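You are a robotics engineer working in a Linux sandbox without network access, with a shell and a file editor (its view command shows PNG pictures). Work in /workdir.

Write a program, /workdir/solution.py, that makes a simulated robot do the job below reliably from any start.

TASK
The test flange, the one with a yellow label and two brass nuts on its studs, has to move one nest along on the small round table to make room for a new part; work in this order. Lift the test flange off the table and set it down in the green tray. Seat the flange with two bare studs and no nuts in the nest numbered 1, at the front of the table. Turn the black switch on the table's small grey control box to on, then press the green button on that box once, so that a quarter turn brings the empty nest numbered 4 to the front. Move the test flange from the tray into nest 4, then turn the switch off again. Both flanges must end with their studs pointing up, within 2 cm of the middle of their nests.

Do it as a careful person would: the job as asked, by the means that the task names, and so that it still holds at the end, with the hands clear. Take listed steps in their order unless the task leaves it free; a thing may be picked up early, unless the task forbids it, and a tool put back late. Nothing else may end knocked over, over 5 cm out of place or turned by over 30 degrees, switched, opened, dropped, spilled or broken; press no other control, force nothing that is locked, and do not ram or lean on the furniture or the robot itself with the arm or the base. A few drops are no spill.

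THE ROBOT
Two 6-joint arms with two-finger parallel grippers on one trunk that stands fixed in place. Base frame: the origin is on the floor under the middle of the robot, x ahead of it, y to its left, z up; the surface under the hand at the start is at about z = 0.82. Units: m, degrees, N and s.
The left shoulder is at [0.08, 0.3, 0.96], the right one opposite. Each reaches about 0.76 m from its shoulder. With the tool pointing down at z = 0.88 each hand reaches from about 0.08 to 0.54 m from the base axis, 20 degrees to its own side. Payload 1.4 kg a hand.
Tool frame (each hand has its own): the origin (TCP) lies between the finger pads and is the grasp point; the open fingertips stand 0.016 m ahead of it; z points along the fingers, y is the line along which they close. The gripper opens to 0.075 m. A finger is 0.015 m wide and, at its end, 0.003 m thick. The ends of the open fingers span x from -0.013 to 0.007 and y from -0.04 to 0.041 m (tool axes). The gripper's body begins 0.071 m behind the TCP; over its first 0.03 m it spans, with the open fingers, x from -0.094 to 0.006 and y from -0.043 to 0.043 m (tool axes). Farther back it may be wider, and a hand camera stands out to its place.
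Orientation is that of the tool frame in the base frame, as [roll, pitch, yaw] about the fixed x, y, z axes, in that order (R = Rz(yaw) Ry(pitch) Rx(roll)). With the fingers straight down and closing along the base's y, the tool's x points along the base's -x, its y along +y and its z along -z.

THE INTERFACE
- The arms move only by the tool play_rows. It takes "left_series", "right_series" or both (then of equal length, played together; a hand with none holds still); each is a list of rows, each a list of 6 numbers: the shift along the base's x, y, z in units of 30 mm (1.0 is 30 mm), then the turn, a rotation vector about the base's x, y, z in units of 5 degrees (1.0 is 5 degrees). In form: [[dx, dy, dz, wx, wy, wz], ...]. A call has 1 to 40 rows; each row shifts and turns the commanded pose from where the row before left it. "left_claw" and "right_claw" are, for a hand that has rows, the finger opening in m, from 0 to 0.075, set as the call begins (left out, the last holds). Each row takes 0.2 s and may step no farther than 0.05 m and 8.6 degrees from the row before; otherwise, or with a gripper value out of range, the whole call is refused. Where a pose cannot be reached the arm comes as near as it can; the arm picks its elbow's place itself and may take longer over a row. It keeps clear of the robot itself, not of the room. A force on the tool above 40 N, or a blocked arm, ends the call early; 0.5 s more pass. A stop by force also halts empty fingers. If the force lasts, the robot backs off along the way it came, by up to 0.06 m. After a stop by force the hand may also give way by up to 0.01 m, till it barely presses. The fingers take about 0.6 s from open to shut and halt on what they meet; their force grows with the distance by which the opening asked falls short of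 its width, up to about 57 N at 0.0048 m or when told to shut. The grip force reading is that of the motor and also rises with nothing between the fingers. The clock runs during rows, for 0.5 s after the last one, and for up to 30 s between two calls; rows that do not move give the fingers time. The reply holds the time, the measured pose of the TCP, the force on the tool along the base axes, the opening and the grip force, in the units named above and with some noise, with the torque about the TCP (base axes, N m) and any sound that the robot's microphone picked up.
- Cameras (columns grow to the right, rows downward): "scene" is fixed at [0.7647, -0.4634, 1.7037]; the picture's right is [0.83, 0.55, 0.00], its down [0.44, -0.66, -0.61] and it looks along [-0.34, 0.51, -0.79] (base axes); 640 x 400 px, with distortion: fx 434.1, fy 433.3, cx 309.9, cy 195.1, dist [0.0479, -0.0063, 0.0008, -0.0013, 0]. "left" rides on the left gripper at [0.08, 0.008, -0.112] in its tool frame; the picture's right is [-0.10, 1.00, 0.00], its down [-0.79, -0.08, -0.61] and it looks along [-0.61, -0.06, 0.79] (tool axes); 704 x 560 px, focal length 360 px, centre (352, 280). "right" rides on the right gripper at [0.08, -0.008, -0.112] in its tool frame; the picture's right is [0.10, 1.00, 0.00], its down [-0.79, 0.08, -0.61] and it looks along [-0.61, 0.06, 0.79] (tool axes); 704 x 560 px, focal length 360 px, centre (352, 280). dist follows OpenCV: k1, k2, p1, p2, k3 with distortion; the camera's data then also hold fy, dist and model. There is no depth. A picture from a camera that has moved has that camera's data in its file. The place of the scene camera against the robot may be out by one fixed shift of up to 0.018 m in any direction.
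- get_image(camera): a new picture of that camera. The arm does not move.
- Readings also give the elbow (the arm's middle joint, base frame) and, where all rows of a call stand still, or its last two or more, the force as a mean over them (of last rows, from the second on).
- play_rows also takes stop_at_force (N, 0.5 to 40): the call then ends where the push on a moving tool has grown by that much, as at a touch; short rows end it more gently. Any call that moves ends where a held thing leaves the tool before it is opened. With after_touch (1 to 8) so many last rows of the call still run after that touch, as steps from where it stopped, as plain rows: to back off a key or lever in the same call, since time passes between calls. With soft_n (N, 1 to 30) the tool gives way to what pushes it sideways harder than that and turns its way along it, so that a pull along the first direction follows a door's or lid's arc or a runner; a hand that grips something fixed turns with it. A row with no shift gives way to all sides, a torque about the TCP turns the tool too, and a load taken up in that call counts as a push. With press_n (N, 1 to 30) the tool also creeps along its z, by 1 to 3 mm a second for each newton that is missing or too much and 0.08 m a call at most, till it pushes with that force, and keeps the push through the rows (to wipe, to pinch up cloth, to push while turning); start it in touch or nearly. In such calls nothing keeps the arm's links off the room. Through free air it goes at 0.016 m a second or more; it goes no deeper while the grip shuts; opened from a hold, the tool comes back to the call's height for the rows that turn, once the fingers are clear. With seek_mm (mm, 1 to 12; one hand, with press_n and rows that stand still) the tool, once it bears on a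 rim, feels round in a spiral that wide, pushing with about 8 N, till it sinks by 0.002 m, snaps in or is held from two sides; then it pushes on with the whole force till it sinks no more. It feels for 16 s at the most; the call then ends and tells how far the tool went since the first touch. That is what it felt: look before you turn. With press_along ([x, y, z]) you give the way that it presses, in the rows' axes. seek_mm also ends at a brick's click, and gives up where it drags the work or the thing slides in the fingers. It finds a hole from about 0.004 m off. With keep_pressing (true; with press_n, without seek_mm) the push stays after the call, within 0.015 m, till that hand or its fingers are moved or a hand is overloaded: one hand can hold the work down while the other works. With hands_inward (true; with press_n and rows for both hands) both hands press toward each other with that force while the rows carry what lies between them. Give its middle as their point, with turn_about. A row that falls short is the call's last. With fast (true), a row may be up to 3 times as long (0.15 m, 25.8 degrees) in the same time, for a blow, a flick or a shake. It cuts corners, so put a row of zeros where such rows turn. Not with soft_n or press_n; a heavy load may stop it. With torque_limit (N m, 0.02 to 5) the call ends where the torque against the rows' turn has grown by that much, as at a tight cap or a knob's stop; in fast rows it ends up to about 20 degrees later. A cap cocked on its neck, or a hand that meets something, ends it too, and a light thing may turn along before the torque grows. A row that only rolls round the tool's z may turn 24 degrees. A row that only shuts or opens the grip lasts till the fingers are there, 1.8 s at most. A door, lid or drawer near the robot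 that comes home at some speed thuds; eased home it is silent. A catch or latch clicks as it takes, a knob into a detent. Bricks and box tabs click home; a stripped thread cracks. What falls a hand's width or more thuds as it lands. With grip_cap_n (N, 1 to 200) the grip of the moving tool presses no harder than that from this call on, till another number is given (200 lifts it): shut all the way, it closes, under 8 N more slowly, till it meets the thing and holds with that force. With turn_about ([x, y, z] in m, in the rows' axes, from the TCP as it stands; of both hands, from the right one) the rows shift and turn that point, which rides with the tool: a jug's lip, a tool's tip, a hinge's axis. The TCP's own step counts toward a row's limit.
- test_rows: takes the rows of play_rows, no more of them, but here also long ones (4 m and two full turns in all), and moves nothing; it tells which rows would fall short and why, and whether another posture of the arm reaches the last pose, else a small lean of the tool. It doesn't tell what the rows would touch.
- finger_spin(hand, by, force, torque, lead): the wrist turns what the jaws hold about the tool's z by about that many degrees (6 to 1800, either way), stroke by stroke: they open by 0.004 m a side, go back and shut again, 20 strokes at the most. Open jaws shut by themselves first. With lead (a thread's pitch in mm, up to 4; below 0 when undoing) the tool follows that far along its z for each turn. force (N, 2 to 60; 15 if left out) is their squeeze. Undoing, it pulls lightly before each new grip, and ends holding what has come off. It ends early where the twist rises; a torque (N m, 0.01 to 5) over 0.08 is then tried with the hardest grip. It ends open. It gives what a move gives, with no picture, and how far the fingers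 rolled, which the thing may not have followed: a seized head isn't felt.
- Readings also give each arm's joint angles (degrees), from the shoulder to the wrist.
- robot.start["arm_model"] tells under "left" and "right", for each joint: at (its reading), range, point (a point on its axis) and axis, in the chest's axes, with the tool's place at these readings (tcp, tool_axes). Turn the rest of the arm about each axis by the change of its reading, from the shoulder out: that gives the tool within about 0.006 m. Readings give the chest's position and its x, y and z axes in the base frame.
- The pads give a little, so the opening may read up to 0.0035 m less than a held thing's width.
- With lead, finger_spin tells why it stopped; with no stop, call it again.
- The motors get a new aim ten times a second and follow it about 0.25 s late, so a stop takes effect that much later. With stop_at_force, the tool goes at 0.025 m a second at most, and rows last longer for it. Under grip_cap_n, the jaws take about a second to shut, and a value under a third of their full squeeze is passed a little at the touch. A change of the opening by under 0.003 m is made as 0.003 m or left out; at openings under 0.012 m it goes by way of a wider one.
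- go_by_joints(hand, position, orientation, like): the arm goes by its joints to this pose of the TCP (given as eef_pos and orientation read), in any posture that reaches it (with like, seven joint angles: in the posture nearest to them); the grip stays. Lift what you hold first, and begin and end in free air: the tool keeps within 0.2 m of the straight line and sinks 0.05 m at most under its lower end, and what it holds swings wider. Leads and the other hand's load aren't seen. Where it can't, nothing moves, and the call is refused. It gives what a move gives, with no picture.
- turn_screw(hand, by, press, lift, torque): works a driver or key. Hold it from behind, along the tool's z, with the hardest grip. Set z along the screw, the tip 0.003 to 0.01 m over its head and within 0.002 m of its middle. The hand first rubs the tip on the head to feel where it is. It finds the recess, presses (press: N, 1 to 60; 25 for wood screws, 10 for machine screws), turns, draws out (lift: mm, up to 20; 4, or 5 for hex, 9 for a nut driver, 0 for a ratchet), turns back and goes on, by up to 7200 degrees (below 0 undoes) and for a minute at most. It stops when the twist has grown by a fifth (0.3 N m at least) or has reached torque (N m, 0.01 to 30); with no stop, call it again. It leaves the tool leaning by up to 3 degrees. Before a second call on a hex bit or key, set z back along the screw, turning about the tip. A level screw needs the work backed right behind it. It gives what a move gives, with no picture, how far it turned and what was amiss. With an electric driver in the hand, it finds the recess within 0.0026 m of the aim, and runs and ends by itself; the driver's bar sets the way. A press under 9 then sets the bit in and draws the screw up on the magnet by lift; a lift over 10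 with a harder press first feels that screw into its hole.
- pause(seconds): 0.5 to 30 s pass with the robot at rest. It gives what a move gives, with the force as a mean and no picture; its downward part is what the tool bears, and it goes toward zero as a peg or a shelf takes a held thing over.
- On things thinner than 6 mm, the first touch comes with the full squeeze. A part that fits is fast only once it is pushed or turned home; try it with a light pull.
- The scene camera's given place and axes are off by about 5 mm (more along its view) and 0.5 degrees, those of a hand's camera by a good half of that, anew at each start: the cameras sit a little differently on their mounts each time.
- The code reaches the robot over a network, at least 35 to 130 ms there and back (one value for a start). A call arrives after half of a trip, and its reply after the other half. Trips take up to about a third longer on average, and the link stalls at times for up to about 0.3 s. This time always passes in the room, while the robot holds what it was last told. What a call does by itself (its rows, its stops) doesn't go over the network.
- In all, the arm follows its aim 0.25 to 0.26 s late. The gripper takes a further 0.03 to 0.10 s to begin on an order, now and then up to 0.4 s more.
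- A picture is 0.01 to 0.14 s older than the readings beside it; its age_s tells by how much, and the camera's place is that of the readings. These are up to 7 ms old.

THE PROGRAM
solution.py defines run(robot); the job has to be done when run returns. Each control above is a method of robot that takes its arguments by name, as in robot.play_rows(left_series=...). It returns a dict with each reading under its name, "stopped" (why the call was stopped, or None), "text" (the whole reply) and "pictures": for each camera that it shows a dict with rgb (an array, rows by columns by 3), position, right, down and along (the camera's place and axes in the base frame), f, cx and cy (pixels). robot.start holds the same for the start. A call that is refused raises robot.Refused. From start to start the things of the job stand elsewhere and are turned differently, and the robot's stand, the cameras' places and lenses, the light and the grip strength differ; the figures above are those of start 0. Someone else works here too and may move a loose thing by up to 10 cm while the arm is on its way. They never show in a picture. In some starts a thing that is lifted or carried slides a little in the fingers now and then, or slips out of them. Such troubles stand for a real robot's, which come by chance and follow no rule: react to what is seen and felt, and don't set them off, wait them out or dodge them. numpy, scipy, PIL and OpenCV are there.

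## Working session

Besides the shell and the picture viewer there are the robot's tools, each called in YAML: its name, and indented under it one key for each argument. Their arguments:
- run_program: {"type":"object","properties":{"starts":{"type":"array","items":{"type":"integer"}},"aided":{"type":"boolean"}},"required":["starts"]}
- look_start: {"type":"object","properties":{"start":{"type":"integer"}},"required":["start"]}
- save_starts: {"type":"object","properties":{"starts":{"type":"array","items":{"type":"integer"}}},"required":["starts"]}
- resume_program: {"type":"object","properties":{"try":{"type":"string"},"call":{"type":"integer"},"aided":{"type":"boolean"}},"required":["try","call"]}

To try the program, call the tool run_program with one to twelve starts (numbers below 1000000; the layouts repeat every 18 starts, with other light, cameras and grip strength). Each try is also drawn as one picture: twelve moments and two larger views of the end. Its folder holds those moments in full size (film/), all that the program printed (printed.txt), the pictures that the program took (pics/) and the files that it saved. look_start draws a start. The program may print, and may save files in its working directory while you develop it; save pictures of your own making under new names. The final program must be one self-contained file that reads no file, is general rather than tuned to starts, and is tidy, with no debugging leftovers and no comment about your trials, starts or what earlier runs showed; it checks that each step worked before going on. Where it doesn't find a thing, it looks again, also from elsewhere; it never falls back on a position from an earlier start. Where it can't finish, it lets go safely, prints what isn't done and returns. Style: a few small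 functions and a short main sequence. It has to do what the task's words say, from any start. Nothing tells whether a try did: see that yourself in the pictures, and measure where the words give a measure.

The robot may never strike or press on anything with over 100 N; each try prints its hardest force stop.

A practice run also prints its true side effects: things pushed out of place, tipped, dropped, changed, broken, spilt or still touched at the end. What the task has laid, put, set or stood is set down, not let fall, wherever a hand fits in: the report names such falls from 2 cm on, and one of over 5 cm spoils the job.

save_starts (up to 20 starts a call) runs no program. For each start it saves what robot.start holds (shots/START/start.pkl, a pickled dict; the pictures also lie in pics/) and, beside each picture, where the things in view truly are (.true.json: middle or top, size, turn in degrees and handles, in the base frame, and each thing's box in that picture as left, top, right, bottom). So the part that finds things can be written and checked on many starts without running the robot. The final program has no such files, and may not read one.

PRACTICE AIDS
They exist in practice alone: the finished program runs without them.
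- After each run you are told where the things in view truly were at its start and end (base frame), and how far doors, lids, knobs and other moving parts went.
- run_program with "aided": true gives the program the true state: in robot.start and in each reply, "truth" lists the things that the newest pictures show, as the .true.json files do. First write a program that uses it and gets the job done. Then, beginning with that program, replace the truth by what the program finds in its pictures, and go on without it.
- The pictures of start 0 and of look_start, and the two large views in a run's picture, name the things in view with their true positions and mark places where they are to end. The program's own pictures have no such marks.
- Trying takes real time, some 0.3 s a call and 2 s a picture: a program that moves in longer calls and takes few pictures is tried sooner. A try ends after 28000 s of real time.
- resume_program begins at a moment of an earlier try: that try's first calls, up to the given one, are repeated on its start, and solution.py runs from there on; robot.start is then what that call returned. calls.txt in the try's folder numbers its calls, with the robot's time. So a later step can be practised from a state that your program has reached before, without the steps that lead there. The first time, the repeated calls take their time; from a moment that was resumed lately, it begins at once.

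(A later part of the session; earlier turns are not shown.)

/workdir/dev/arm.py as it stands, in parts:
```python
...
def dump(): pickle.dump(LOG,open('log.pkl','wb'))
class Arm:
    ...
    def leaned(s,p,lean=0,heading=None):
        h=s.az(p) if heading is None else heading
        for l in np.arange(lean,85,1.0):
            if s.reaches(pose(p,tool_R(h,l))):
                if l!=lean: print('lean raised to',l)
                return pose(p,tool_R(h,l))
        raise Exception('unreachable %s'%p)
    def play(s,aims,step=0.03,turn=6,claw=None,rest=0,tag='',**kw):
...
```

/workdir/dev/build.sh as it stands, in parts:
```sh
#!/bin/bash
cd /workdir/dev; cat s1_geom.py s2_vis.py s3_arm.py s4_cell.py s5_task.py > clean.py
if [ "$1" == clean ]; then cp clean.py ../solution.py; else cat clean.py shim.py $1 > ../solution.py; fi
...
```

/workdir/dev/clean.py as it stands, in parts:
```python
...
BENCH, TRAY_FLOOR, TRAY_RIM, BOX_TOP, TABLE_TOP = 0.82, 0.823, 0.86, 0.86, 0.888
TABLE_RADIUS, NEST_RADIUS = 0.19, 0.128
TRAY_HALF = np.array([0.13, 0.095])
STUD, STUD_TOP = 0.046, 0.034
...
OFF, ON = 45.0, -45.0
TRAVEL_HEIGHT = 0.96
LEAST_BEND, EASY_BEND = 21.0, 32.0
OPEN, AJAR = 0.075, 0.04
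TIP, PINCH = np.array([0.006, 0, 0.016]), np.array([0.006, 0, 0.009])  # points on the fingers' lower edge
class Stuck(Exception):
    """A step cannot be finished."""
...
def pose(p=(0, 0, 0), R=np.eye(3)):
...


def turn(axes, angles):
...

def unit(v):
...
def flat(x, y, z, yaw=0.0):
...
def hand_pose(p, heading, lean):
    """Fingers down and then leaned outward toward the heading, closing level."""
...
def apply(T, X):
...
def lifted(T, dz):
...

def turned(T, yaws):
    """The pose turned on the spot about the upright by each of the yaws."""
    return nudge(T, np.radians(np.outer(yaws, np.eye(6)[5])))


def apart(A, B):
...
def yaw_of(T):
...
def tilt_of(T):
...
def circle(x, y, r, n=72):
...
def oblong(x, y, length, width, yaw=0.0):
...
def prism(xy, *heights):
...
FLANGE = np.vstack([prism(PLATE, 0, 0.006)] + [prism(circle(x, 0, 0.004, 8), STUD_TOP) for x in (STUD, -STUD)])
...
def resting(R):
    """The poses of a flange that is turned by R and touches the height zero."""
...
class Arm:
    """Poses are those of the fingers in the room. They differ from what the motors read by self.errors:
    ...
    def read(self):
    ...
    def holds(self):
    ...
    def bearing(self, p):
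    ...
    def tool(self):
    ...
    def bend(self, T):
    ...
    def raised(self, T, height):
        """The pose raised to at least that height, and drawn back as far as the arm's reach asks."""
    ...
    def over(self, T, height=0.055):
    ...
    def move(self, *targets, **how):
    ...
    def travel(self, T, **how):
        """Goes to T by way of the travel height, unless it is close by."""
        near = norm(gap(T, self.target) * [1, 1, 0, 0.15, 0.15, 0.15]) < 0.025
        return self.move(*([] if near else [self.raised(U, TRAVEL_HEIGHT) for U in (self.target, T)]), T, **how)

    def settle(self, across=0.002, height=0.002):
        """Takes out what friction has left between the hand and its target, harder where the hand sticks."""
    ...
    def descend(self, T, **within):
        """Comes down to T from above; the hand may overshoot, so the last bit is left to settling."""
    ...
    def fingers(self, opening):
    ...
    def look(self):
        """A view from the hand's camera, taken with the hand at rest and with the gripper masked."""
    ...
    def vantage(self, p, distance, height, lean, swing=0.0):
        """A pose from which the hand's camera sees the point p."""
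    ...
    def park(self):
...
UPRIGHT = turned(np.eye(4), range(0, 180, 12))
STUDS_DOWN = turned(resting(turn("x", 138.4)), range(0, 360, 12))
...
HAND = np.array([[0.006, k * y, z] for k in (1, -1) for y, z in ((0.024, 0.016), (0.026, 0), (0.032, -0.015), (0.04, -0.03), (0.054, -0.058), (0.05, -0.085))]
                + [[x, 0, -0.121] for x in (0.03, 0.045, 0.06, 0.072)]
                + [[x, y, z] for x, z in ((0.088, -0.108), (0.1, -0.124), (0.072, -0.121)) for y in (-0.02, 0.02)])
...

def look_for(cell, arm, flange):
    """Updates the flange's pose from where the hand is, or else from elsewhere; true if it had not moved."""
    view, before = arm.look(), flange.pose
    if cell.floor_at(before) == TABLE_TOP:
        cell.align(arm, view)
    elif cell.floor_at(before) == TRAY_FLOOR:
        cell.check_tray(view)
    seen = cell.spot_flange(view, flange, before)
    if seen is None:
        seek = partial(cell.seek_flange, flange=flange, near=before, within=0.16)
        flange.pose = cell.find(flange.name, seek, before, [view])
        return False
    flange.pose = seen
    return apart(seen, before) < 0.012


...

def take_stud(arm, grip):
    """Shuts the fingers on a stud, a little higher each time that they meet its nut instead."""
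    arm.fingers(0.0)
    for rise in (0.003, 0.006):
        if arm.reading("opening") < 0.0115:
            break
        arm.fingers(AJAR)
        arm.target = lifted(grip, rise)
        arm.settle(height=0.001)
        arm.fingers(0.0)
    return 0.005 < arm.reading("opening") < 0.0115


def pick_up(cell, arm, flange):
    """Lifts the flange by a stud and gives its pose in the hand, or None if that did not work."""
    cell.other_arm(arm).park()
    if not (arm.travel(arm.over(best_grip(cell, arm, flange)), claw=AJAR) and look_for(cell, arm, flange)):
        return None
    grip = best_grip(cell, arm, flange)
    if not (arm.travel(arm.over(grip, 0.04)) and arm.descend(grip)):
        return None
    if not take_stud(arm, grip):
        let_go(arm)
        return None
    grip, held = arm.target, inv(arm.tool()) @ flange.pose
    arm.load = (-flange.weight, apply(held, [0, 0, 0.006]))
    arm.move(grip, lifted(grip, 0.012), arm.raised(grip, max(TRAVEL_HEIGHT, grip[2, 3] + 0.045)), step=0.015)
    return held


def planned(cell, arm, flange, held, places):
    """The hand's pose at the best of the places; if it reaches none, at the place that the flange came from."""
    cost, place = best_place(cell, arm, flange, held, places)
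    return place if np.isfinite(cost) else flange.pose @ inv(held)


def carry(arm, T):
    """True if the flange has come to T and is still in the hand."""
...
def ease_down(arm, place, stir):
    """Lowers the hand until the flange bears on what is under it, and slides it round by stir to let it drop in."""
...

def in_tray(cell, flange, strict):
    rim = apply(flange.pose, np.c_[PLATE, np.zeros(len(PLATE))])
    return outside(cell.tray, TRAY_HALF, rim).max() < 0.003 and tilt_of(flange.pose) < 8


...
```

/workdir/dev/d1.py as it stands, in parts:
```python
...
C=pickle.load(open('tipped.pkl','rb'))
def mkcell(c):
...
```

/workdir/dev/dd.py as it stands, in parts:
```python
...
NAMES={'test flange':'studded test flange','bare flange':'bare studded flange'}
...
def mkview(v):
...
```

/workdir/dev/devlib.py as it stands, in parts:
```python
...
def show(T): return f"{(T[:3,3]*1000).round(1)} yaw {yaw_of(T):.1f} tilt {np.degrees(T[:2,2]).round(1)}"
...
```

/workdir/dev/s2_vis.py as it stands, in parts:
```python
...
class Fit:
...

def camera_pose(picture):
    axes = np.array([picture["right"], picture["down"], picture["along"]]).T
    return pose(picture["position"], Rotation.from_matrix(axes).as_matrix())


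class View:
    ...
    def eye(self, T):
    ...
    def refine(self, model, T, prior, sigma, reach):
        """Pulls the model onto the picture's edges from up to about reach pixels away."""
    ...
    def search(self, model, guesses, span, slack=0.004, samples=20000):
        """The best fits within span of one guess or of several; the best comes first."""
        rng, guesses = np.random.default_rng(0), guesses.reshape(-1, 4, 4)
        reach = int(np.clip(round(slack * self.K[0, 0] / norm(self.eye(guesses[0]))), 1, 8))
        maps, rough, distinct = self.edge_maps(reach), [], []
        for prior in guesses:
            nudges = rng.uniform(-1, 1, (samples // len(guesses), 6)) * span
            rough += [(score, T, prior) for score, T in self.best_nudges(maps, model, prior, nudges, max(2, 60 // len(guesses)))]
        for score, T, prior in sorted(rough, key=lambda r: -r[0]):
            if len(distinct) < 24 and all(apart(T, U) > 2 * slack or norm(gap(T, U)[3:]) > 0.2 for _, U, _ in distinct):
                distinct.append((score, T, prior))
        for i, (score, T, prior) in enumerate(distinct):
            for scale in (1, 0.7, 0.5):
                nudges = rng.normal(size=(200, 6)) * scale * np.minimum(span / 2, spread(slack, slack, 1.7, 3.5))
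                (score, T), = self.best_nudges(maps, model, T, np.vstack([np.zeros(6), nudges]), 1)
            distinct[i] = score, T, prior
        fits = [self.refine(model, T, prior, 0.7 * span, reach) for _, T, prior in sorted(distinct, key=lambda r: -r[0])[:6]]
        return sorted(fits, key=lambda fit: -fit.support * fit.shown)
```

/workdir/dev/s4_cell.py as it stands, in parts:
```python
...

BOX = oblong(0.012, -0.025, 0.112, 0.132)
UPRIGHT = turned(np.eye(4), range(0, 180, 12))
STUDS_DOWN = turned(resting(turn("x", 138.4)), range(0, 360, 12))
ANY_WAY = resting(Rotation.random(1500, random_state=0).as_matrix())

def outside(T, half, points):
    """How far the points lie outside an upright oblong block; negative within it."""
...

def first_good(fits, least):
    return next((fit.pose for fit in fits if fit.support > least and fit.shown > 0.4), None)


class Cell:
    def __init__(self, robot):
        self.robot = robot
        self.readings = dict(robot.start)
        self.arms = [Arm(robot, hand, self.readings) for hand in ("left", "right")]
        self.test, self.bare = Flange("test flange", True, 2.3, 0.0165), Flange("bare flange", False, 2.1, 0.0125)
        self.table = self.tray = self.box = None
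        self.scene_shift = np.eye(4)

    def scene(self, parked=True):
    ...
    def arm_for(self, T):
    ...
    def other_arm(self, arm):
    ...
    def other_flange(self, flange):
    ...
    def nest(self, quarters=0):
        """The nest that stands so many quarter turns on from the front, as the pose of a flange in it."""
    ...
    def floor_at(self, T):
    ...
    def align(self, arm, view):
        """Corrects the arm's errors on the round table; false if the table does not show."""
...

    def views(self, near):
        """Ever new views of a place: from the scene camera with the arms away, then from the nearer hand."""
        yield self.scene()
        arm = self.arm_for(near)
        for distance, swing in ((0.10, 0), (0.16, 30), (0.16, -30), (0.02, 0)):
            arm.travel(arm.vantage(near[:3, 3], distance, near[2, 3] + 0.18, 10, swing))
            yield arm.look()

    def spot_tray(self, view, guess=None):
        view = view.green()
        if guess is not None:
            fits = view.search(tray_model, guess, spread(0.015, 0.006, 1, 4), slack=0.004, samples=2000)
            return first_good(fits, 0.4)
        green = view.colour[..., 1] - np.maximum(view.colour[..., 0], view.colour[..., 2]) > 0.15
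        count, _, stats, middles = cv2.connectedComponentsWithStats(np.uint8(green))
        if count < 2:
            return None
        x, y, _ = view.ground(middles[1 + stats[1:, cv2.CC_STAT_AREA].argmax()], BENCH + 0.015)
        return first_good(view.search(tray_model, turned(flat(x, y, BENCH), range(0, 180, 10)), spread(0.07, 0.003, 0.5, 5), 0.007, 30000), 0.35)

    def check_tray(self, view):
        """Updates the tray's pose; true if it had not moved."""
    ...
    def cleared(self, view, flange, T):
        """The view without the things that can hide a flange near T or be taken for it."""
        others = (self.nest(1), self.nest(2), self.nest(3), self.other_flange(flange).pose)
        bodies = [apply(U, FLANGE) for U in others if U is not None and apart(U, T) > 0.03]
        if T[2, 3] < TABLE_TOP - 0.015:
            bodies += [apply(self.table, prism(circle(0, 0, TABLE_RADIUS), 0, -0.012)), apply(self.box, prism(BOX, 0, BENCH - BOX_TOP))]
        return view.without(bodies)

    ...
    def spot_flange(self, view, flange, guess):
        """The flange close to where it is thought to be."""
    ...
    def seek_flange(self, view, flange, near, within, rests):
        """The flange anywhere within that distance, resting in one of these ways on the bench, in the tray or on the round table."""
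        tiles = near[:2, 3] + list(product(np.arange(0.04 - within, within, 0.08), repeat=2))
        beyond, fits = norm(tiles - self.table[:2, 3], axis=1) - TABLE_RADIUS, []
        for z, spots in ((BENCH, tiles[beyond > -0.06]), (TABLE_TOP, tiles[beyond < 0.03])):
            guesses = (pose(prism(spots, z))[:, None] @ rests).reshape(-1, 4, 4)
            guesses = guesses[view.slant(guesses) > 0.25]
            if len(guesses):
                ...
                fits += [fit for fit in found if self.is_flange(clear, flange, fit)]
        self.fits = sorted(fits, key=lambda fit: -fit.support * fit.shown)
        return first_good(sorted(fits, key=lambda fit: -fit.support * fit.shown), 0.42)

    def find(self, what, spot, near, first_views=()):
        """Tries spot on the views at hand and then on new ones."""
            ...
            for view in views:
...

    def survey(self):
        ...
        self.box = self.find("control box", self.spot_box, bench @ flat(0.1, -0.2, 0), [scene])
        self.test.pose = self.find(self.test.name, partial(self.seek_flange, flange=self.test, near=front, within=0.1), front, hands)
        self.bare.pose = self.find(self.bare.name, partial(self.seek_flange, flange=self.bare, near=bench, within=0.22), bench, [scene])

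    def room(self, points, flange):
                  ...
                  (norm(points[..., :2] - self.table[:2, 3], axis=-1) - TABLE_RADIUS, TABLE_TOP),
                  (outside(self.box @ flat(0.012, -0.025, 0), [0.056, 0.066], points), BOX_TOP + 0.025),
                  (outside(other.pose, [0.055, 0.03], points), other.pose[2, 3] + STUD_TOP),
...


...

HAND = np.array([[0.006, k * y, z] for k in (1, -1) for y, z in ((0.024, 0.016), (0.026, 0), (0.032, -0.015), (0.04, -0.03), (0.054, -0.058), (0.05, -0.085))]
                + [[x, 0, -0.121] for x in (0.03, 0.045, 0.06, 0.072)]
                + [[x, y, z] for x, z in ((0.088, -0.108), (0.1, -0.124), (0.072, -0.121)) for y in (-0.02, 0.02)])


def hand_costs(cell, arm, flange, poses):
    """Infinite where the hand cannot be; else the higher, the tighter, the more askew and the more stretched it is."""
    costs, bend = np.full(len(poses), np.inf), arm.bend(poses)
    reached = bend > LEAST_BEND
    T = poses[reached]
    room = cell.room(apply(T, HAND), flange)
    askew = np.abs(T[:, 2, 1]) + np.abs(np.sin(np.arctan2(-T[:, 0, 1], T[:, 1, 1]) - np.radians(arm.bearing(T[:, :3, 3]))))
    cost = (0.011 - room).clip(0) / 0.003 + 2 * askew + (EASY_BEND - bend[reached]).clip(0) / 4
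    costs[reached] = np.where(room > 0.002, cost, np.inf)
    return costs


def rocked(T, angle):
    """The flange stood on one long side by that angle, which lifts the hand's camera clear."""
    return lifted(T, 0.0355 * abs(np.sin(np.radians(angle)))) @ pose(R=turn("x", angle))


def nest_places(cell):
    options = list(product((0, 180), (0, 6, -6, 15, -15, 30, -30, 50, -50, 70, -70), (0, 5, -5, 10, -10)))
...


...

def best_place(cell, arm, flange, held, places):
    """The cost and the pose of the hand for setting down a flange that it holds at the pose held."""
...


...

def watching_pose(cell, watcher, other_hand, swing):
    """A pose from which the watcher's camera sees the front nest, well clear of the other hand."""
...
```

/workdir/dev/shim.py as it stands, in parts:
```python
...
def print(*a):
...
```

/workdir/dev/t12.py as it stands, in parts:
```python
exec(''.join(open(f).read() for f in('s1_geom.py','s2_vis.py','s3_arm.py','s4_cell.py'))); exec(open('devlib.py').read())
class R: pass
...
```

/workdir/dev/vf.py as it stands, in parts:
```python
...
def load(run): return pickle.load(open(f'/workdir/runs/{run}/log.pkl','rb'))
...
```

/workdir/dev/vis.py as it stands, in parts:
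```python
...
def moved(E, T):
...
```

View /workdir/v/a.png

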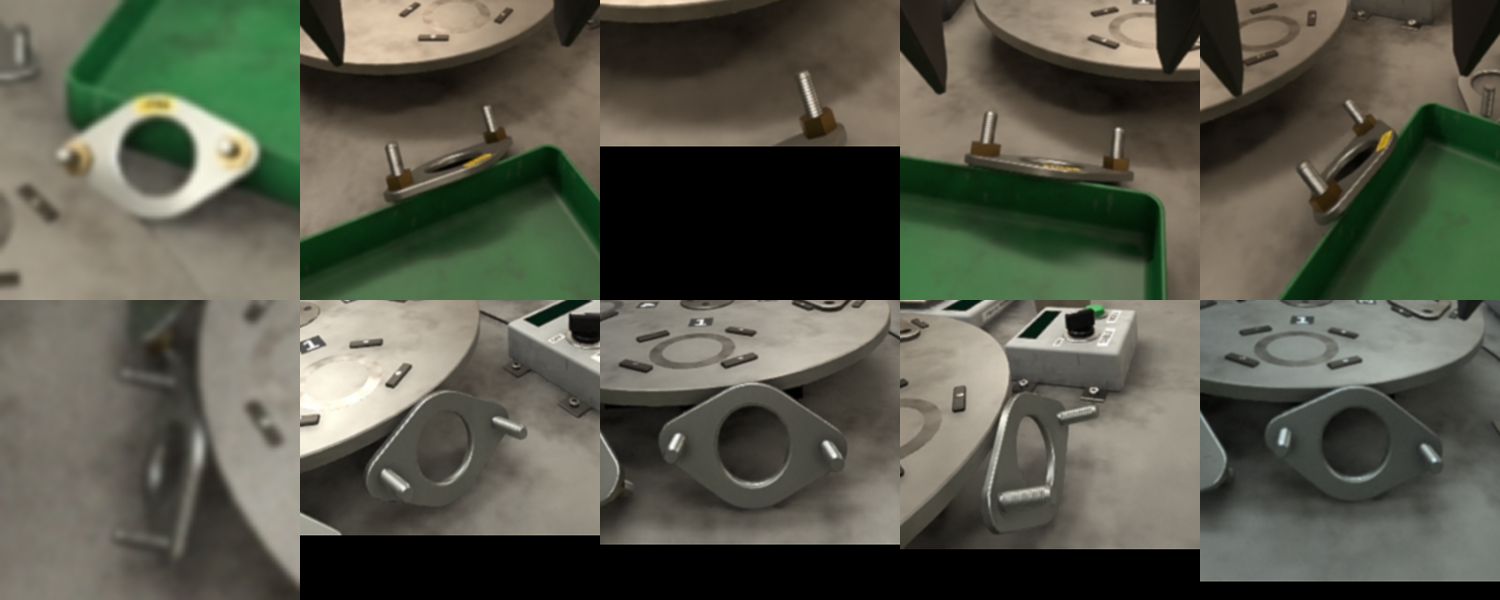

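```bash
cd /workdir/dev; cat > d6.py <<'E'
exec(open('/workdir/dev/d1.py').read().split("def job")[0])
def ups():
    out=[]
    for d in sorted(glob.glob('/workdir/runs/010_start*')):
        L,F=pickle.load(open(d+'/log.pkl','rb')); cell=[f for f in F if f[0]=='cell'][0]; last={}
        fitviews={f[1]:f for f in F if f[0]=='fit' and f[2] in('test','bare')}
        for i,l in enumerate(L):
            if not isinstance(l[2],dict): continue
            tr={t['name']:t for t in l[2].get('truth',[]) if t['name'] in NAMES.values()}; last.update(tr)
            if l[0]!='get_image' or len(last)<2: continue
            cam=l[1]['camera']; p=l[2]['pictures'][cam]
            for name,tn in NAMES.items():
                if tn not in tr or tr[tn]['tilt']>3 or tr[tn]['centre'][2]>.92: continue
                if cam=='scene': v=('scene',p,cell[4]@camera_pose(p),None,tr[tn])
                elif i in fitviews and fitviews[i][2]==name[:4] and fitviews[i][6][0]>.05: v=(cam,p,fitviews[i][3],fitviews[i][4],tr[tn])
                else: continue
                key=(d,name,cam,tuple(tr[tn]['centre']))
                if any(o['key']==key for o in out): continue
                out.append(dict(key=key,run=d[-2:],idx=i,name=name,view=v,table=cell[1],tray=cell[2],box=cell[3],other=last[[n for n in NAMES.values() if n!=tn][0]]))
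    return out
def job(c):
    cell,fl=mkcell(c); v=mkview(c['view']); ct=np.array(c['view'][4]['centre'])
    near=flat(*(ct[:2]+np.random.default_rng(c['idx']).uniform(-.08,.08,2)),BENCH); out=[]
    for rests in (UPRIGHT,STUDS_DOWN):
        cell.seek_flange(v,fl,near,.16,rests); f=[f for f in cell.fits if f.shown>.4]
        f=f[0] if f else Fit(np.eye(4),0,0); out.append((f.support,norm(apply(f.pose,[0,0,.017])-ct)))
    return f"{c['run']}#{c['idx']:<3d}{c['name'][0]}{c['view'][0][0]} {out[0][0]*100:2.0f}({min(99,out[0][1]*1000):2.0f})/{out[1][0]*100:2.0f}({min(99,out[1][1]*1000):2.0f})"
if __name__=='__main__':
    U=ups(); pickle.dump(U,open('ups.pkl','wb')); R=Pool().map(job,U,1)
    R.sort(key=lambda s:s[6:8])
    for i in range(0,len(R),6): print('  '.join(R[i:i+6]))
E
OMP_NUM_THREADS=1 python3 d6.py
```

```text
26#77 br 74( 2)/29(99)  18#3  bs 62(10)/39(16)  18#85 bs 29(99)/34(99)  18#98 bs 30(99)/30(99)  18#111bs 29(99)/28(99)  18#125bs 30(99)/31(99)
19#3  bs 63( 4)/45(11)  20#3  bs 59( 5)/52( 9)  21#3  bs 68( 5)/39( 7)  21#75 bs 74( 5)/37( 8)  21#88 bs 66( 5)/36( 9)  21#102bs 69( 4)/32(13)
21#114bs 71( 5)/33(39)  22#3  bs 66( 1)/33(99)  22#65 bs 27(99)/19(99)  23#3  bs 67( 6)/35(21)  24#3  bs 61( 2)/50( 6)  24#64 bs 62( 2)/52( 4)
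25#3  bs 55( 5)/39( 9)  26#3  bs 45( 8)/40(19)  26#89 bs 38(10)/28(99)  27#3  bs 54( 6)/39(21)  27#104bs 51( 5)/40(12)  28#3  bs 49( 2)/45( 7)
28#61 bs 60( 5)/24(84)  28#87 bs 40( 7)/28(74)  28#100bs 55( 5)/50( 8)  30#3  bs 60( 5)/35(11)  30#93 bs 78( 4)/23(99)  30#106bs 67( 4)/31( 5)
18#6  tl 63( 6)/25(47)  19#6  tl 69( 3)/29(99)  19#27 tl  0(99)/32(99)  19#51 tl  0(99)/28(99)  20#6  tl 63( 6)/32(75)  21#6  tl 59( 3)/27(66)
22#6  tl 67( 4)/22(77)  22#31 tl  0(99)/27(99)  23#6  tl 64( 5)/23(99)  24#6  tl 57( 3)/26(42)  25#6  tl 64( 7)/27(40)  26#6  tl 64( 5)/27(74)
27#6  tl 69( 5)/24(58)  28#6  tl 67( 7)/28(23)  30#6  tl 63( 5)/39(99)  30#59 tl  0(99)/26(99)  20#9  tr 69( 7)/28(11)  22#9  tr 66( 1)/31(20)
18#3  ts 47( 9)/41( 8)  18#21 ts  0(99)/40(99)  18#34 ts 37(17)/33( 8)  19#3  ts 52( 4)/32(36)  19#23 ts 61( 2)/31(84)  19#47 ts 60( 2)/44( 7)
20#3  ts 61( 6)/52(11)  21#3  ts 60( 4)/35(12)  21#23 ts 38(12)/41(26)  22#3  ts 67( 1)/38( 2)  22#27 ts  0(99)/37(99)  23#3  ts 50( 5)/41(20)
23#26 ts 37( 6)/27(69)  23#77 ts 59( 2)/34(99)  24#3  ts 55( 3)/46( 7)  25#3  ts 49( 6)/35( 3)  26#3  ts  0(99)/39(12)  26#22 ts  0(99)/34(99)
27#3  ts 47( 6)/33(16)  27#22 ts 50( 7)/44(15)  27#36 ts 49( 7)/39(16)  27#50 ts 46( 6)/36(99)  28#3  ts 57( 4)/45(11)  30#3  ts 60( 4)/34(99)
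30#28 ts 48( 9)/34(23)  30#41 ts  0(99)/40(32)  30#55 ts  0(99)/34(99)  30#93 ts  0(99)/31(99)  30#119ts  0(99)/31(99)
```

```bash
cd /workdir/dev; mkdir -p old/v10; cp s?_*.py old/v10/; python3 - <<'E'
def sub(f,a,b):
    s=open(f).read(); assert s.count(a)==1,(f,a,s.count(a)); open(f,'w').write(s.replace(a,b))
def between(f,a,b,new):
    s=open(f).read(); i=s.index(a); j=s.index(b,i) if b else len(s); open(f,'w').write(s[:i]+new+s[j:])
sub('s1_geom.py','''def turned(T, yaws):''','''def backed(T, distance):
    return T @ pose((0, 0, -distance))


def turned(T, yaws):''')
sub('s2_vis.py','''def camera_pose(picture):''','''def ranked(fits):
    return sorted(fits, key=lambda fit: -fit.support * fit.shown)


def first_good(fits, least):
    return next((fit.pose for fit in fits if fit.support > least and fit.shown > 0.4), None)


def camera_pose(picture):''')
sub('s2_vis.py','''        fits = [self.refine(model, T, prior, 0.7 * span, reach) for _, T, prior in sorted(distinct, key=lambda r: -r[0])[:6]]
        return sorted(fits, key=lambda fit: -fit.support * fit.shown)
''','''        return ranked(self.refine(model, T, prior, 0.7 * span, reach) for _, T, prior in sorted(distinct, key=lambda r: -r[0])[:6])
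''')
sub('s3_arm.py','[1, 1, 0, 0.15, 0.15, 0.15]) < 0.025','[1, 1, 0, 0.15, 0.15, 0.15]) < 0.045')
f='s4_cell.py'
between(f,'def first_good','class Cell','')
between(f,'ANY_WAY = ','\n','ANY_WAY = resting(np.array([R for R in Rotation.random(1600, random_state=0).as_matrix() if R[2, 2] > -0.85]))')
between(f,'    def views(self','    def spot_tray','''    def views(self, near):
        """Ever new views of a place: from the nearer hand, from the other one and from the scene camera."""
        nearer = self.arm_for(near)
        for arm in (nearer, self.other_arm(nearer)):
            self.other_arm(arm).park()
            for distance, swing in ((0.12, 0), (0.12, 35), (0.12, -35), (0.04, 0)):
                arm.travel(arm.vantage(near[:3, 3], distance, self.floor_at(near) + 0.18, 10, swing), claw=OPEN)
                yield arm.look()
            yield self.scene()

''')
between(f,'        self.fits = sorted','    def find(self','''        return ranked(fits)

    def seek_upright(self, view, flange, near, within):
        return first_good(self.seek_flange(view, flange, near, within, UPRIGHT), 0.42)

    def seek_stray(self, view, flange, near):
        """A flange that was moved or has fallen: upright, studs down, or leaning where studs down fits in part."""
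        upright, fallen = (self.seek_flange(view, flange, near, 0.2, rests) for rests in (UPRIGHT, STUDS_DOWN))
        rough = first_good(fallen, max([0.45] + [fit.support + 0.1 for fit in upright[:1]]))
        if rough is None:
            return first_good(upright, 0.42)
        return first_good(ranked(fallen + self.seek_flange(view, flange, rough, 0.04, ANY_WAY)), 0.55)

''')
sub(f,'partial(self.seek_flange, flange=self.test, near=front, within=0.1)','partial(self.seek_upright, flange=self.test, near=front, within=0.12)')
sub(f,'partial(self.seek_flange, flange=self.bare, near=bench, within=0.22)','partial(self.seek_upright, flange=self.bare, near=bench, within=0.24)')
sub(f,'''                (outside(self.box @ flat(0.012, -0.025, 0), [0.056, 0.066], points), BOX_TOP + 0.025),''','''                (outside(self.box @ BOX, BOX_HALF, points), BOX_TOP + 0.025),''')
sub(f,'BOX = oblong(0.012, -0.025, 0.112, 0.132)','BOX, BOX_HALF = flat(0.012, -0.025, 0), np.array([0.056, 0.066])')
sub(f,'apply(self.box, prism(BOX, 0, BENCH - BOX_TOP))','apply(self.box @ BOX, prism(oblong(0, 0, *(2 * BOX_HALF)), 0, BENCH - BOX_TOP))')
between(f,'HAND = np.array','def hand_costs','''HAND = np.array([[0.006, k * y, z] for k in (1, -1) for y, z in ((0.024, 0.016), (0.026, 0), (0.032, -0.015), (0.04, -0.03), (0.054, -0.058), (0.05, -0.085))]
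                + [[x, k * y, z] for k in (1, -1) for x, y, z in ((-0.006, 0.023, 0.016), (-0.035, 0.024, -0.014), (-0.075, 0.05, -0.058), (-0.094, 0.043, -0.085))]
                + [[x, 0, -0.121] for x in (0.03, 0.045, 0.06, 0.072)]
                + [[x, y, z] for x, z in ((0.088, -0.108), (0.1, -0.124), (0.072, -0.121)) for y in (-0.02, 0.02)])


@dataclass
class Grips:
    """Poses of the hand in the flange's frame, their costs, and the fingers' opening on the way in."""
    poses: np.ndarray
    costs: np.ndarray
    opening: float


''')
between(f,'def rocked(','def nest_places','''def rocked(T, angle):
    """The flange stood on one long side by that angle, which lifts the hand's camera clear."""
    return T @ resting(turn("x", angle))


''')
between(f,'def best_place(','def watching_pose','''def spare_places(cell, flange, near):
    """Free spots for a fallen flange: as nearly upright as can be, or else studs down with its raised side to the robot."""
    spots = [flat(x, y, BENCH) for x, y in near[:2] + list(product(np.arange(-0.15, 0.16, 0.025), repeat=2))]
    spots = np.array([lifted(T, cell.floor_at(T) - BENCH) for T in spots])
    room = cell.room(apply(spots, prism(circle(0, 0, 0.06, 24), 0.03)), flange)
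    costs = np.where(room > 0.003, (0.025 - room).clip(0) / 0.002 + norm(spots[:, :2, 3] - near[:2], axis=1) / 0.03, np.inf)
    best = [i for i in np.argsort(costs)[:40] if np.isfinite(costs[i])]
    rests = np.concatenate([turned(rocked(np.eye(4), k * angle), range(0, 360, 15)) for k in (1, -1) for angle in (5, 35, 45, 55, 138.4)])
    up = rests[:, :3, 2]
    rest_costs = np.where(up[:, 2] > 0, np.degrees(np.arccos(up[:, 2])) / 3, 100 + 40 * up[:, 0])
    return (spots[best, None] @ rests).reshape(-1, 4, 4), (costs[best, None] + rest_costs).ravel()


def stud_grips(arm, flange):
    end, swing, lean = np.array(list(product((STUD, -STUD), range(-70, 71, 7), range(30, 74, 2)))).T
    on_stud = np.c_[end, 0 * end, flange.tip_height + (TIP[2] - PINCH[2]) * np.cos(np.radians(lean))]
    poses = hand_pose(on_stud, arm.bearing(flange.pose[:3, 3]) - yaw_of(flange.pose) + swing, lean) @ pose(-PINCH)
    return Grips(poses, lean / 5 if tilt_of(flange.pose) < 35 else lean + np.inf, AJAR)


def face_grips():
    """The fingers on both faces of the plate, at one of its long sides."""
    half, slant, roll = np.array(list(product((0, 180), range(-60, 61, 10), (0, 180)))).T
    return Grips(pose(R=turn("z", half[:, None])) @ pose((0, 0.03, 0.003), turn("ZXZ", np.c_[slant, 90 + 0 * slant, roll])), np.abs(slant) / 8, AJAR)


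def bore_grips():
    """From the underside, one finger in the bore and the other round an end of the plate."""
    half, slant, roll = np.array(list(product((0, 180), range(-30, 31, 10), (90, -90)))).T
    poses = pose(R=turn("z", half[:, None])) @ pose((0.04, 0, 0.003), turn("ZY", np.c_[roll, slant]))
    return Grips(backed(poses, 0.005), 10 + np.abs(slant) / 8, 0.062)


def best_place(cell, arm, flange, held, places):
    """The cost and the pose of the hand for setting down a flange that it holds at the pose held."""
    poses = places[0] @ inv(held)
    costs = places[1] + hand_costs(cell, arm, flange, poses)
    return costs.min(), poses[costs.argmin()]


def best_grip(cell, arm, flange, grips, places):
    """The cost and the pose of the hand for the grip that best suits both the flange and the places; None if none fits."""
    costs, least, best = grips.costs + hand_costs(cell, arm, flange, flange.pose @ grips.poses), np.inf, None
    for i in np.argsort(costs):
        if costs[i] + places[1].min() >= least:
            break
        total = costs[i] + min(places[1].max() + 20, best_place(cell, arm, flange, inv(grips.poses[i]), places)[0])
        if total < least:
            least, best = total, flange.pose @ grips.poses[i]
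    return least, best


def stud_grip(cell, arm, flange):
    return best_grip(cell, arm, flange, stud_grips(arm, flange), nest_places(cell))[1]


''')
f='s5_task.py'
between(f,'def look_for','def take_stud','''def find_again(cell, arm, flange, first_views=()):
    flange.pose = cell.find(flange.name, partial(cell.seek_stray, flange=flange, near=flange.pose), flange.pose, first_views)
    cell.other_arm(arm).park()


def look_for(cell, arm, flange):
    """Updates the flange's pose from where the hand is, or else from elsewhere; true if it had not moved."""
    view, before = arm.look(), flange.pose
    if cell.floor_at(before) == TABLE_TOP:
        cell.align(arm, view)
    elif cell.floor_at(before) == TRAY_FLOOR:
        cell.check_tray(view)
    seen = cell.spot_flange(view, flange, before)
    if seen is None:
        find_again(cell, arm, flange, [view])
    else:
        flange.pose = seen
    return apart(flange.pose, before) < 0.012


def let_go(arm):
    arm.load = None
    arm.fingers(AJAR)
    arm.move(arm.over(arm.target, 0.07), step=0.02)


''')
between(f,'def pick_up','def planned','''def lift(cell, arm, flange, height):
    """Lifts the gripped flange, first drawing it out from under the round table; gives its pose in the hand."""
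    grip, held = arm.target, inv(arm.tool()) @ flange.pose
    under = TABLE_RADIUS + 0.008 - norm(apply(flange.pose, FLANGE)[:, :2] - cell.table[:2, 3], axis=1).min()
    out = unit((flange.pose - cell.table)[:3, 3] * [1, 1, 0]) * max(0.0, under) * (cell.floor_at(flange.pose) < TABLE_TOP)
    clear = pose(out) @ lifted(grip, 0.012 - 0.008 * out.any())
    arm.load = (-flange.weight, apply(held, [0, 0, 0.006]))
    arm.move(grip, clear, arm.raised(clear, max(height, grip[2, 3] + 0.045)), step=0.015)
    return held


def pick_up(cell, arm, flange):
    """Lifts the flange by a stud and gives its pose in the hand, or None if that did not work."""
    cell.other_arm(arm).park()
    grip = stud_grip(cell, arm, flange)
    if grip is None:
        return put_right(cell, arm, flange)
    if not (arm.travel(arm.over(backed(grip, 0.03), 0.04), claw=AJAR) and look_for(cell, arm, flange)):
        return None
    grip = stud_grip(cell, arm, flange)
    if grip is None or not (arm.travel(arm.over(grip, 0.04), claw=AJAR) and arm.descend(grip)):
        return None
    if not take_stud(arm, grip):
        return let_go(arm)
    return lift(cell, arm, flange, TRAVEL_HEIGHT)


''')
sub(f,'''def in_tray(cell''','''def put_right(cell, carrier, flange):
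    """Takes a flange that the carrier cannot lift by a stud, with either hand, and sets it down where and how it can."""
    find_again(cell, carrier, flange)
    if stud_grip(cell, carrier, flange) is not None:
        return
    places = spare_places(cell, flange, 0.6 * cell.nest()[:3, 3] + 0.4 * carrier.base)
    plans = [(*best_grip(cell, arm, flange, grips, places), arm, grips.opening)
             for arm in cell.arms for grips in (stud_grips(arm, flange), face_grips(), bore_grips())]
    _, grip, arm, opening = min(plans, key=lambda plan: plan[0])
    if grip is None:
        raise Stuck(f"the {flange.name} lies where no hand can take it")
    cell.other_arm(arm).park()
    if arm.travel(backed(grip, 0.04), claw=opening) and arm.settle(0.004, 0.004) and arm.move(grip, step=0.01):
        arm.settle(0.003, 0.003)
        arm.fingers(0.0)
        if arm.holds():
            turn_over(cell, arm, flange, places)
    arm.load = None
    arm.fingers(opening)
    arm.move(backed(arm.target, 0.04), arm.over(backed(arm.target, 0.04), 0.06), step=0.012)
    find_again(cell, carrier, flange)


def turn_over(cell, arm, flange, places):
    """Brings the gripped flange to the best of the places, high up and by way of the middle of the wrist's range."""
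    held = lift(cell, arm, flange, TURNING_HEIGHT)
    place = planned(cell, arm, flange, held, places)
    above = arm.raised(place, TURNING_HEIGHT)
    middle = (arm.target + above)[:3, 3] / 2
    arm.move(arm.raised(hand_pose(middle, arm.bearing(middle), 45), TURNING_HEIGHT), above)
    if carry(arm, lifted(place, 0.02)):
        arm.settle(0.004, 0.006)
        ease_down(arm, place, stir=0.0)
    flange.pose = flat(*place[:2, 3], BENCH)


def in_tray(cell''')
sub('s1_geom.py','TRAVEL_HEIGHT = 0.96','TRAVEL_HEIGHT, TURNING_HEIGHT = 0.96, 1.02')
E
cat s1_geom.py s2_vis.py s3_arm.py s4_cell.py s5_task.py > clean.py
cat > d7.py <<'E'
exec(open('/workdir/dev/d1.py').read().split("def job")[0])
class R0: pass
def full(c):
    cell,fl=mkcell(c); r=R0(); r.start=c['start']; cell.readings=dict(c['start']); cell.arms=[Arm(r,h,cell.readings) for h in('left','right')]
    for a,e in zip(cell.arms,c['errors']): a.errors=e
    return cell,fl
def desc(arm,T):
    z=T[:3,2]; return f"{(T[:3,3]*1000).round().astype(int)} lean {180-tilt_of(T):.0f} swing {(np.degrees(np.arctan2(z[1],z[0]))-arm.bearing(T[:3,3])+180)%360-180:.0f} yz {T[2,1]:.2f} xz {T[2,0]:.2f} bend {arm.bend(T):.0f}"
def plan(cell,fl):
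    carrier=cell.arms[not fl.nuts]
    places = spare_places(cell, fl, 0.6 * cell.nest()[:3, 3] + 0.4 * carrier.base)
    plans = [(*best_grip(cell, arm, fl, g, places), arm, n) for arm in cell.arms for n,g in (('stud',stud_grips(arm, fl)),('face',face_grips()),('bore',bore_grips()))]
    cost,grip,arm,n=min(plans,key=lambda p:p[0])
    if grip is None: return 'NONE',None
    held=inv(grip)@fl.pose; pc,place=best_place(cell,arm,fl,held,places); F=place@held
    return f"{arm.hand[0]} {n} {cost:.0f} | {desc(arm,grip)} -> {desc(arm,place)} tilt {tilt_of(F):.0f} down {np.degrees(np.arctan2(-F[1,2],-F[0,2])):.0f}",F
def job(i):
    c=C[i]; cell,fl=full(c); t=time.time(); ct=np.array(c['truth']['centre'])
    r=[x[2][1] for x in pickle.load(open('d1.pkl','rb')) if x[0]==i and x[1]>0]; fl.pose=max(r,key=lambda x:x[1]*x[2])[0]
    if i in(6,15): fl.pose=[x[2] for x in pickle.load(open('d4.pkl','rb')) if x[:2] in((6,0),(15,3)) and x[0]==i][0]
    out=[]
    for k in range(3):
        s,F=plan(cell,fl); out.append(f"{i} down {np.degrees(np.arctan2(-fl.pose[1,2],-fl.pose[0,2])):.0f} tab {(apart(fl.pose,cell.table)-.19)*1000:.0f} tray {outside(cell.tray,TRAY_HALF,fl.pose[:3,3])*1000:.0f} {s} t {time.time()-t:.0f}")
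        if F is None or tilt_of(F)<90: break
        fl.pose=F
    return '\n'.join(out)
if __name__=='__main__':
    for s in Pool().map(job,range(len(C)),1): print(s)
E
OMP_NUM_THREADS=1 python3 d7.py
```

```text
0 down -47 tab 207 tray -82 l face 22 | [374 215 867] lean 47 swing -32 yz -0.73 xz -0.00 bend 130 -> [309 -31 860] lean 55 swing 83 yz 0.82 xz -0.00 bend 50 tilt 35 down -150 t 0
1 down 39 tab 62 tray 126 r face 17 | [552 -40 866] lean 48 swing 10 yz -0.74 xz 0.00 bend 92 -> [ 444 -127  860] lean 55 swing 81 yz 0.82 xz -0.00 bend 53 tilt 35 down -75 t 1
2 down -179 tab 37 tray 62 NONE t 0
3 down -7 tab 87 tray 139 l face 18 | [464 -27 866] lean 48 swing 34 yz 0.74 xz 0.02 bend 81 -> [409 -84 860] lean 55 swing -57 yz -0.82 xz 0.00 bend 55 tilt 35 down 75 t 1
4 down -95 tab 112 tray -53 l face 20 | [473 137 868] lean 49 swing -72 yz -0.76 xz -0.01 bend 59 -> [312  21 860] lean 55 swing 93 yz 0.82 xz -0.00 bend 53 tilt 35 down -135 t 0
5 down -32 tab 111 tray 262 l face 18 | [446  -5 866] lean 48 swing -2 yz -0.74 xz 0.07 bend 109 -> [ 382 -111  860] lean 55 swing 67 yz 0.82 xz -0.00 bend 31 tilt 35 down -165 t 1
6 down -16 tab 57 tray 36 NONE t 0
7 down -9 tab 82 tray 51 l face 18 | [526 -24 867] lean 47 swing 25 yz 0.74 xz -0.01 bend 69 -> [417 -95 860] lean 55 swing 18 yz -0.82 xz 0.00 bend 106 tilt 35 down 150 t 1
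8 down 160 tab 84 tray 106 l bore 90 | [482  66 847] lean 53 swing 9 yz 0.03 xz -0.80 bend 110 -> [305  97 850] lean 32 swing -140 yz 0.00 xz 0.52 bend 63 tilt 138 down -0 t 1
8 down -0 tab 280 tray 122 r face 18 | [280 137 866] lean 48 swing -63 yz -0.75 xz -0.00 bend 51 -> [366  92 860] lean 55 swing 68 yz 0.82 xz -0.00 bend 40 tilt 35 down -60 t 1
9 down -146 tab 102 tray 246 r bore 89 | [503 -82 853] lean 52 swing 8 yz -0.02 xz -0.79 bend 102 -> [ 345 -167  850] lean 32 swing 140 yz 0.00 xz 0.52 bend 63 tilt 138 down -15 t 1
9 down -15 tab 247 tray 322 r face 17 | [ 331 -122  866] lean 48 swing -48 yz -0.75 xz -0.00 bend 115 -> [ 404 -126  860] lean 55 swing 63 yz 0.82 xz -0.00 bend 88 tilt 35 down -90 t 2
10 down -24 tab 62 tray 31 NONE t 0
11 down -14 tab 62 tray 84 NONE t 0
12 down -29 tab 90 tray 125 r face 22 | [412  44 865] lean 49 swing -61 yz -0.75 xz -0.11 bend 56 -> [270  46 860] lean 56 swing 79 yz 0.82 xz -0.10 bend 62 tilt 35 down -30 t 1
13 down 8 tab 20 tray 174 NONE t 0
14 down 161 tab 29 tray 85 l bore 96 | [595  76 849] lean 52 swing 2 yz 0.04 xz -0.78 bend 77 -> [295 -30 850] lean 32 swing -110 yz 0.00 xz 0.52 bend 47 tilt 138 down 15 t 0
14 down 15 tab 338 tray 122 r face 24 | [261   2 866] lean 48 swing -41 yz -0.75 xz -0.00 bend 116 -> [325  -8 860] lean 55 swing 87 yz 0.82 xz -0.00 bend 54 tilt 35 down -45 t 0
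15 down -173 tab 20 tray 170 NONE t 0
16 down -30 tab 138 tray -73 l face 23 | [421 121 866] lean 48 swing -11 yz 0.74 xz -0.06 bend 132 -> [409 158 863] lean 56 swing -71 yz -0.82 xz -0.10 bend 82 tilt 35 down 75 t 0
17 down 35 tab 65 tray 120 r face 17 | [551 -54 866] lean 48 swing 8 yz -0.74 xz 0.00 bend 94 -> [ 443 -125  860] lean 55 swing 80 yz 0.82 xz -0.00 bend 53 tilt 35 down -75 t 1
```

```bash
cd /workdir/dev; cat > d8.py <<'E'
exec(open('/workdir/dev/d7.py').read().split("def job")[0].replace("exec(open('/workdir/dev/d1.py').read().split(\"","",1).split("\n",0)[0] and "") if False else None
E
cat > d8.py <<'E'
src=open('/workdir/dev/d7.py').read(); exec(src[:src.rindex("def job")])
for i in (2,6,10,11,13,15):
    c=C[i]; cell,fl=full(c)
    r=[x[2][1] for x in pickle.load(open('d1.pkl','rb')) if x[0]==i and x[1]>0]; fl.pose=max(r,key=lambda x:x[1]*x[2])[0]
    if i in(6,15): fl.pose=[x[2] for x in pickle.load(open('d4.pkl','rb')) if x[:2] in((6,0),(15,3)) and x[0]==i][0]
    print(i,show(fl.pose),'other',show(cell.other_flange(fl).pose))
    for arm in cell.arms:
        for n,g in (('face',face_grips()),('bore',bore_grips())):
            T=fl.pose@g.poses; ok=arm.bend(T)>LEAST_BEND; P=apply(T,HAND); room=cell.room(P,fl)
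            if not ok.any(): print('  ',arm.hand,n,'unreachable'); continue
            k=np.where(ok,room,-1).argmax(); pr=cell.room(P[k][:,None],fl); j=pr.argmin(); p=P[k][j]
            print('  ',arm.hand,n,ok.sum(),f"room {room[k]*1000:.0f} pt {(HAND[j]*1000).round()} at {(p*1000).round()} tray {outside(cell.tray,TRAY_HALF,p)*1000:.0f} table {(norm(p[:2]-cell.table[:2,3])-.19)*1000:.0f} other {norm(p[:2]-cell.other_flange(fl).pose[:2,3])*1000:.0f}",desc(arm,T[k]))
E
python3 d8.py
```

```text
2 [558.1 122.9 850.6] yaw 88.4 tilt [38.2  0.5] other [462. -95. 820.] yaw -90.0 tilt [0. 0.]
   left face unreachable
   left bore 12 room -2 pt [ 6. 26.  0.] at [554. 189. 853.] tray 8 table 76 other 299 [559 163 854] lean 22 swing 19 yz 0.03 xz -0.37 bend 48
   right face unreachable
   right bore 4 room -6 pt [ -6. -23.  16.] at [571.  60. 844.] tray 120 table 4 other 189 [555  83 850] lean 52 swing -38 yz 0.03 xz -0.79 bend 43
6 [580.7  97.1 865.6] yaw 98.5 tilt [-35.7  10. ] other [493. -66. 820.] yaw -90.0 tilt [0. 0.]
   left face 14 room -1 pt [ -6. -23.  16.] at [553.  86. 852.] tray 9 table 81 other 163 [556  88 880] lean 51 swing 21 yz 0.76 xz 0.12 bend 86
   left bore unreachable
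   right face 8 room -1 pt [ 6. 26.  0.] at [540.  87. 859.] tray -4 table 94 other 160 [556  88 880] lean 53 swing -28 yz -0.76 xz -0.23 bend 45
   right bore unreachable
10 [464.   49.8 848.1] yaw -113.5 tilt [-35.5  15.5] other [419. -74. 820.] yaw -90.0 tilt [0. 0.]
   left face 18 room -7 pt [  6.  32. -15.] at [410.  70. 853.] tray -7 table 117 other 144 [442  59 866] lean 48 swing -5 yz -0.74 xz 0.12 bend 118
   left bore unreachable
   right face 6 room -8 pt [  6.  32. -15.] at [409.  64. 852.] tray -2 table 117 other 139 [442  59 866] lean 48 swing -53 yz -0.74 xz -0.12 bend 53
   right bore unreachable
11 [466.4  -5.9 848.9] yaw -99.5 tilt [-37.8   9.3] other [464.3  41.2 848.6] yaw -115.0 tilt [-34.7  16.2]
   left face 14 room -17 pt [  6. -26.   0.] at [429.   5. 846.] tray 60 table 98 other 51 [442  -3 867] lean 56 swing -18 yz 0.73 xz -0.38 bend 114
   left bore unreachable
   right face 9 room -19 pt [-35.  24. -14.] at [432.  38. 853.] tray 31 table 93 other 33 [442  -3 867] lean 49 swing -70 yz -0.73 xz 0.16 bend 42
   right bore unreachable
13 [505.   -7.3 849.1] yaw -82.6 tilt [-38.5  -5.3] other [433.9  38.3 848.6] yaw -120.0 tilt [-33.2  19.2]
   left face 8 room -17 pt [  6. -40. -30.] at [432. -16. 859.] tray 173 table 94 other 54 [481 -10 867] lean 48 swing 57 yz 0.73 xz 0.11 bend 48
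   left bore unreachable
   right face 13 room -7 pt [  6. -32. -15.] at [450. -22. 853.] tray 181 table 76 other 63 [481 -10 867] lean 64 swing 31 yz 0.73 xz 0.52 bend 101
   right bore unreachable
15 [606.9 -24.1 857.2] yaw 95.7 tilt [55.5  7.3] other [638.4 104.4 848.6] yaw -114.0 tilt [-35.   15.6]
   left face unreachable
   left bore 10 room -7 pt [ -6. -23.  16.] at [620.  -5. 856.] tray 168 table 3 other 111 [602  15 865] lean 48 swing 41 yz 0.14 xz -0.73 bend 31
   right face unreachable
   right bore 11 room -2 pt [-6. 23. 16.] at [624. -39. 851.] tray 192 table 8 other 144 [610 -64 854] lean 48 swing -10 yz 0.14 xz -0.73 bend 65
```

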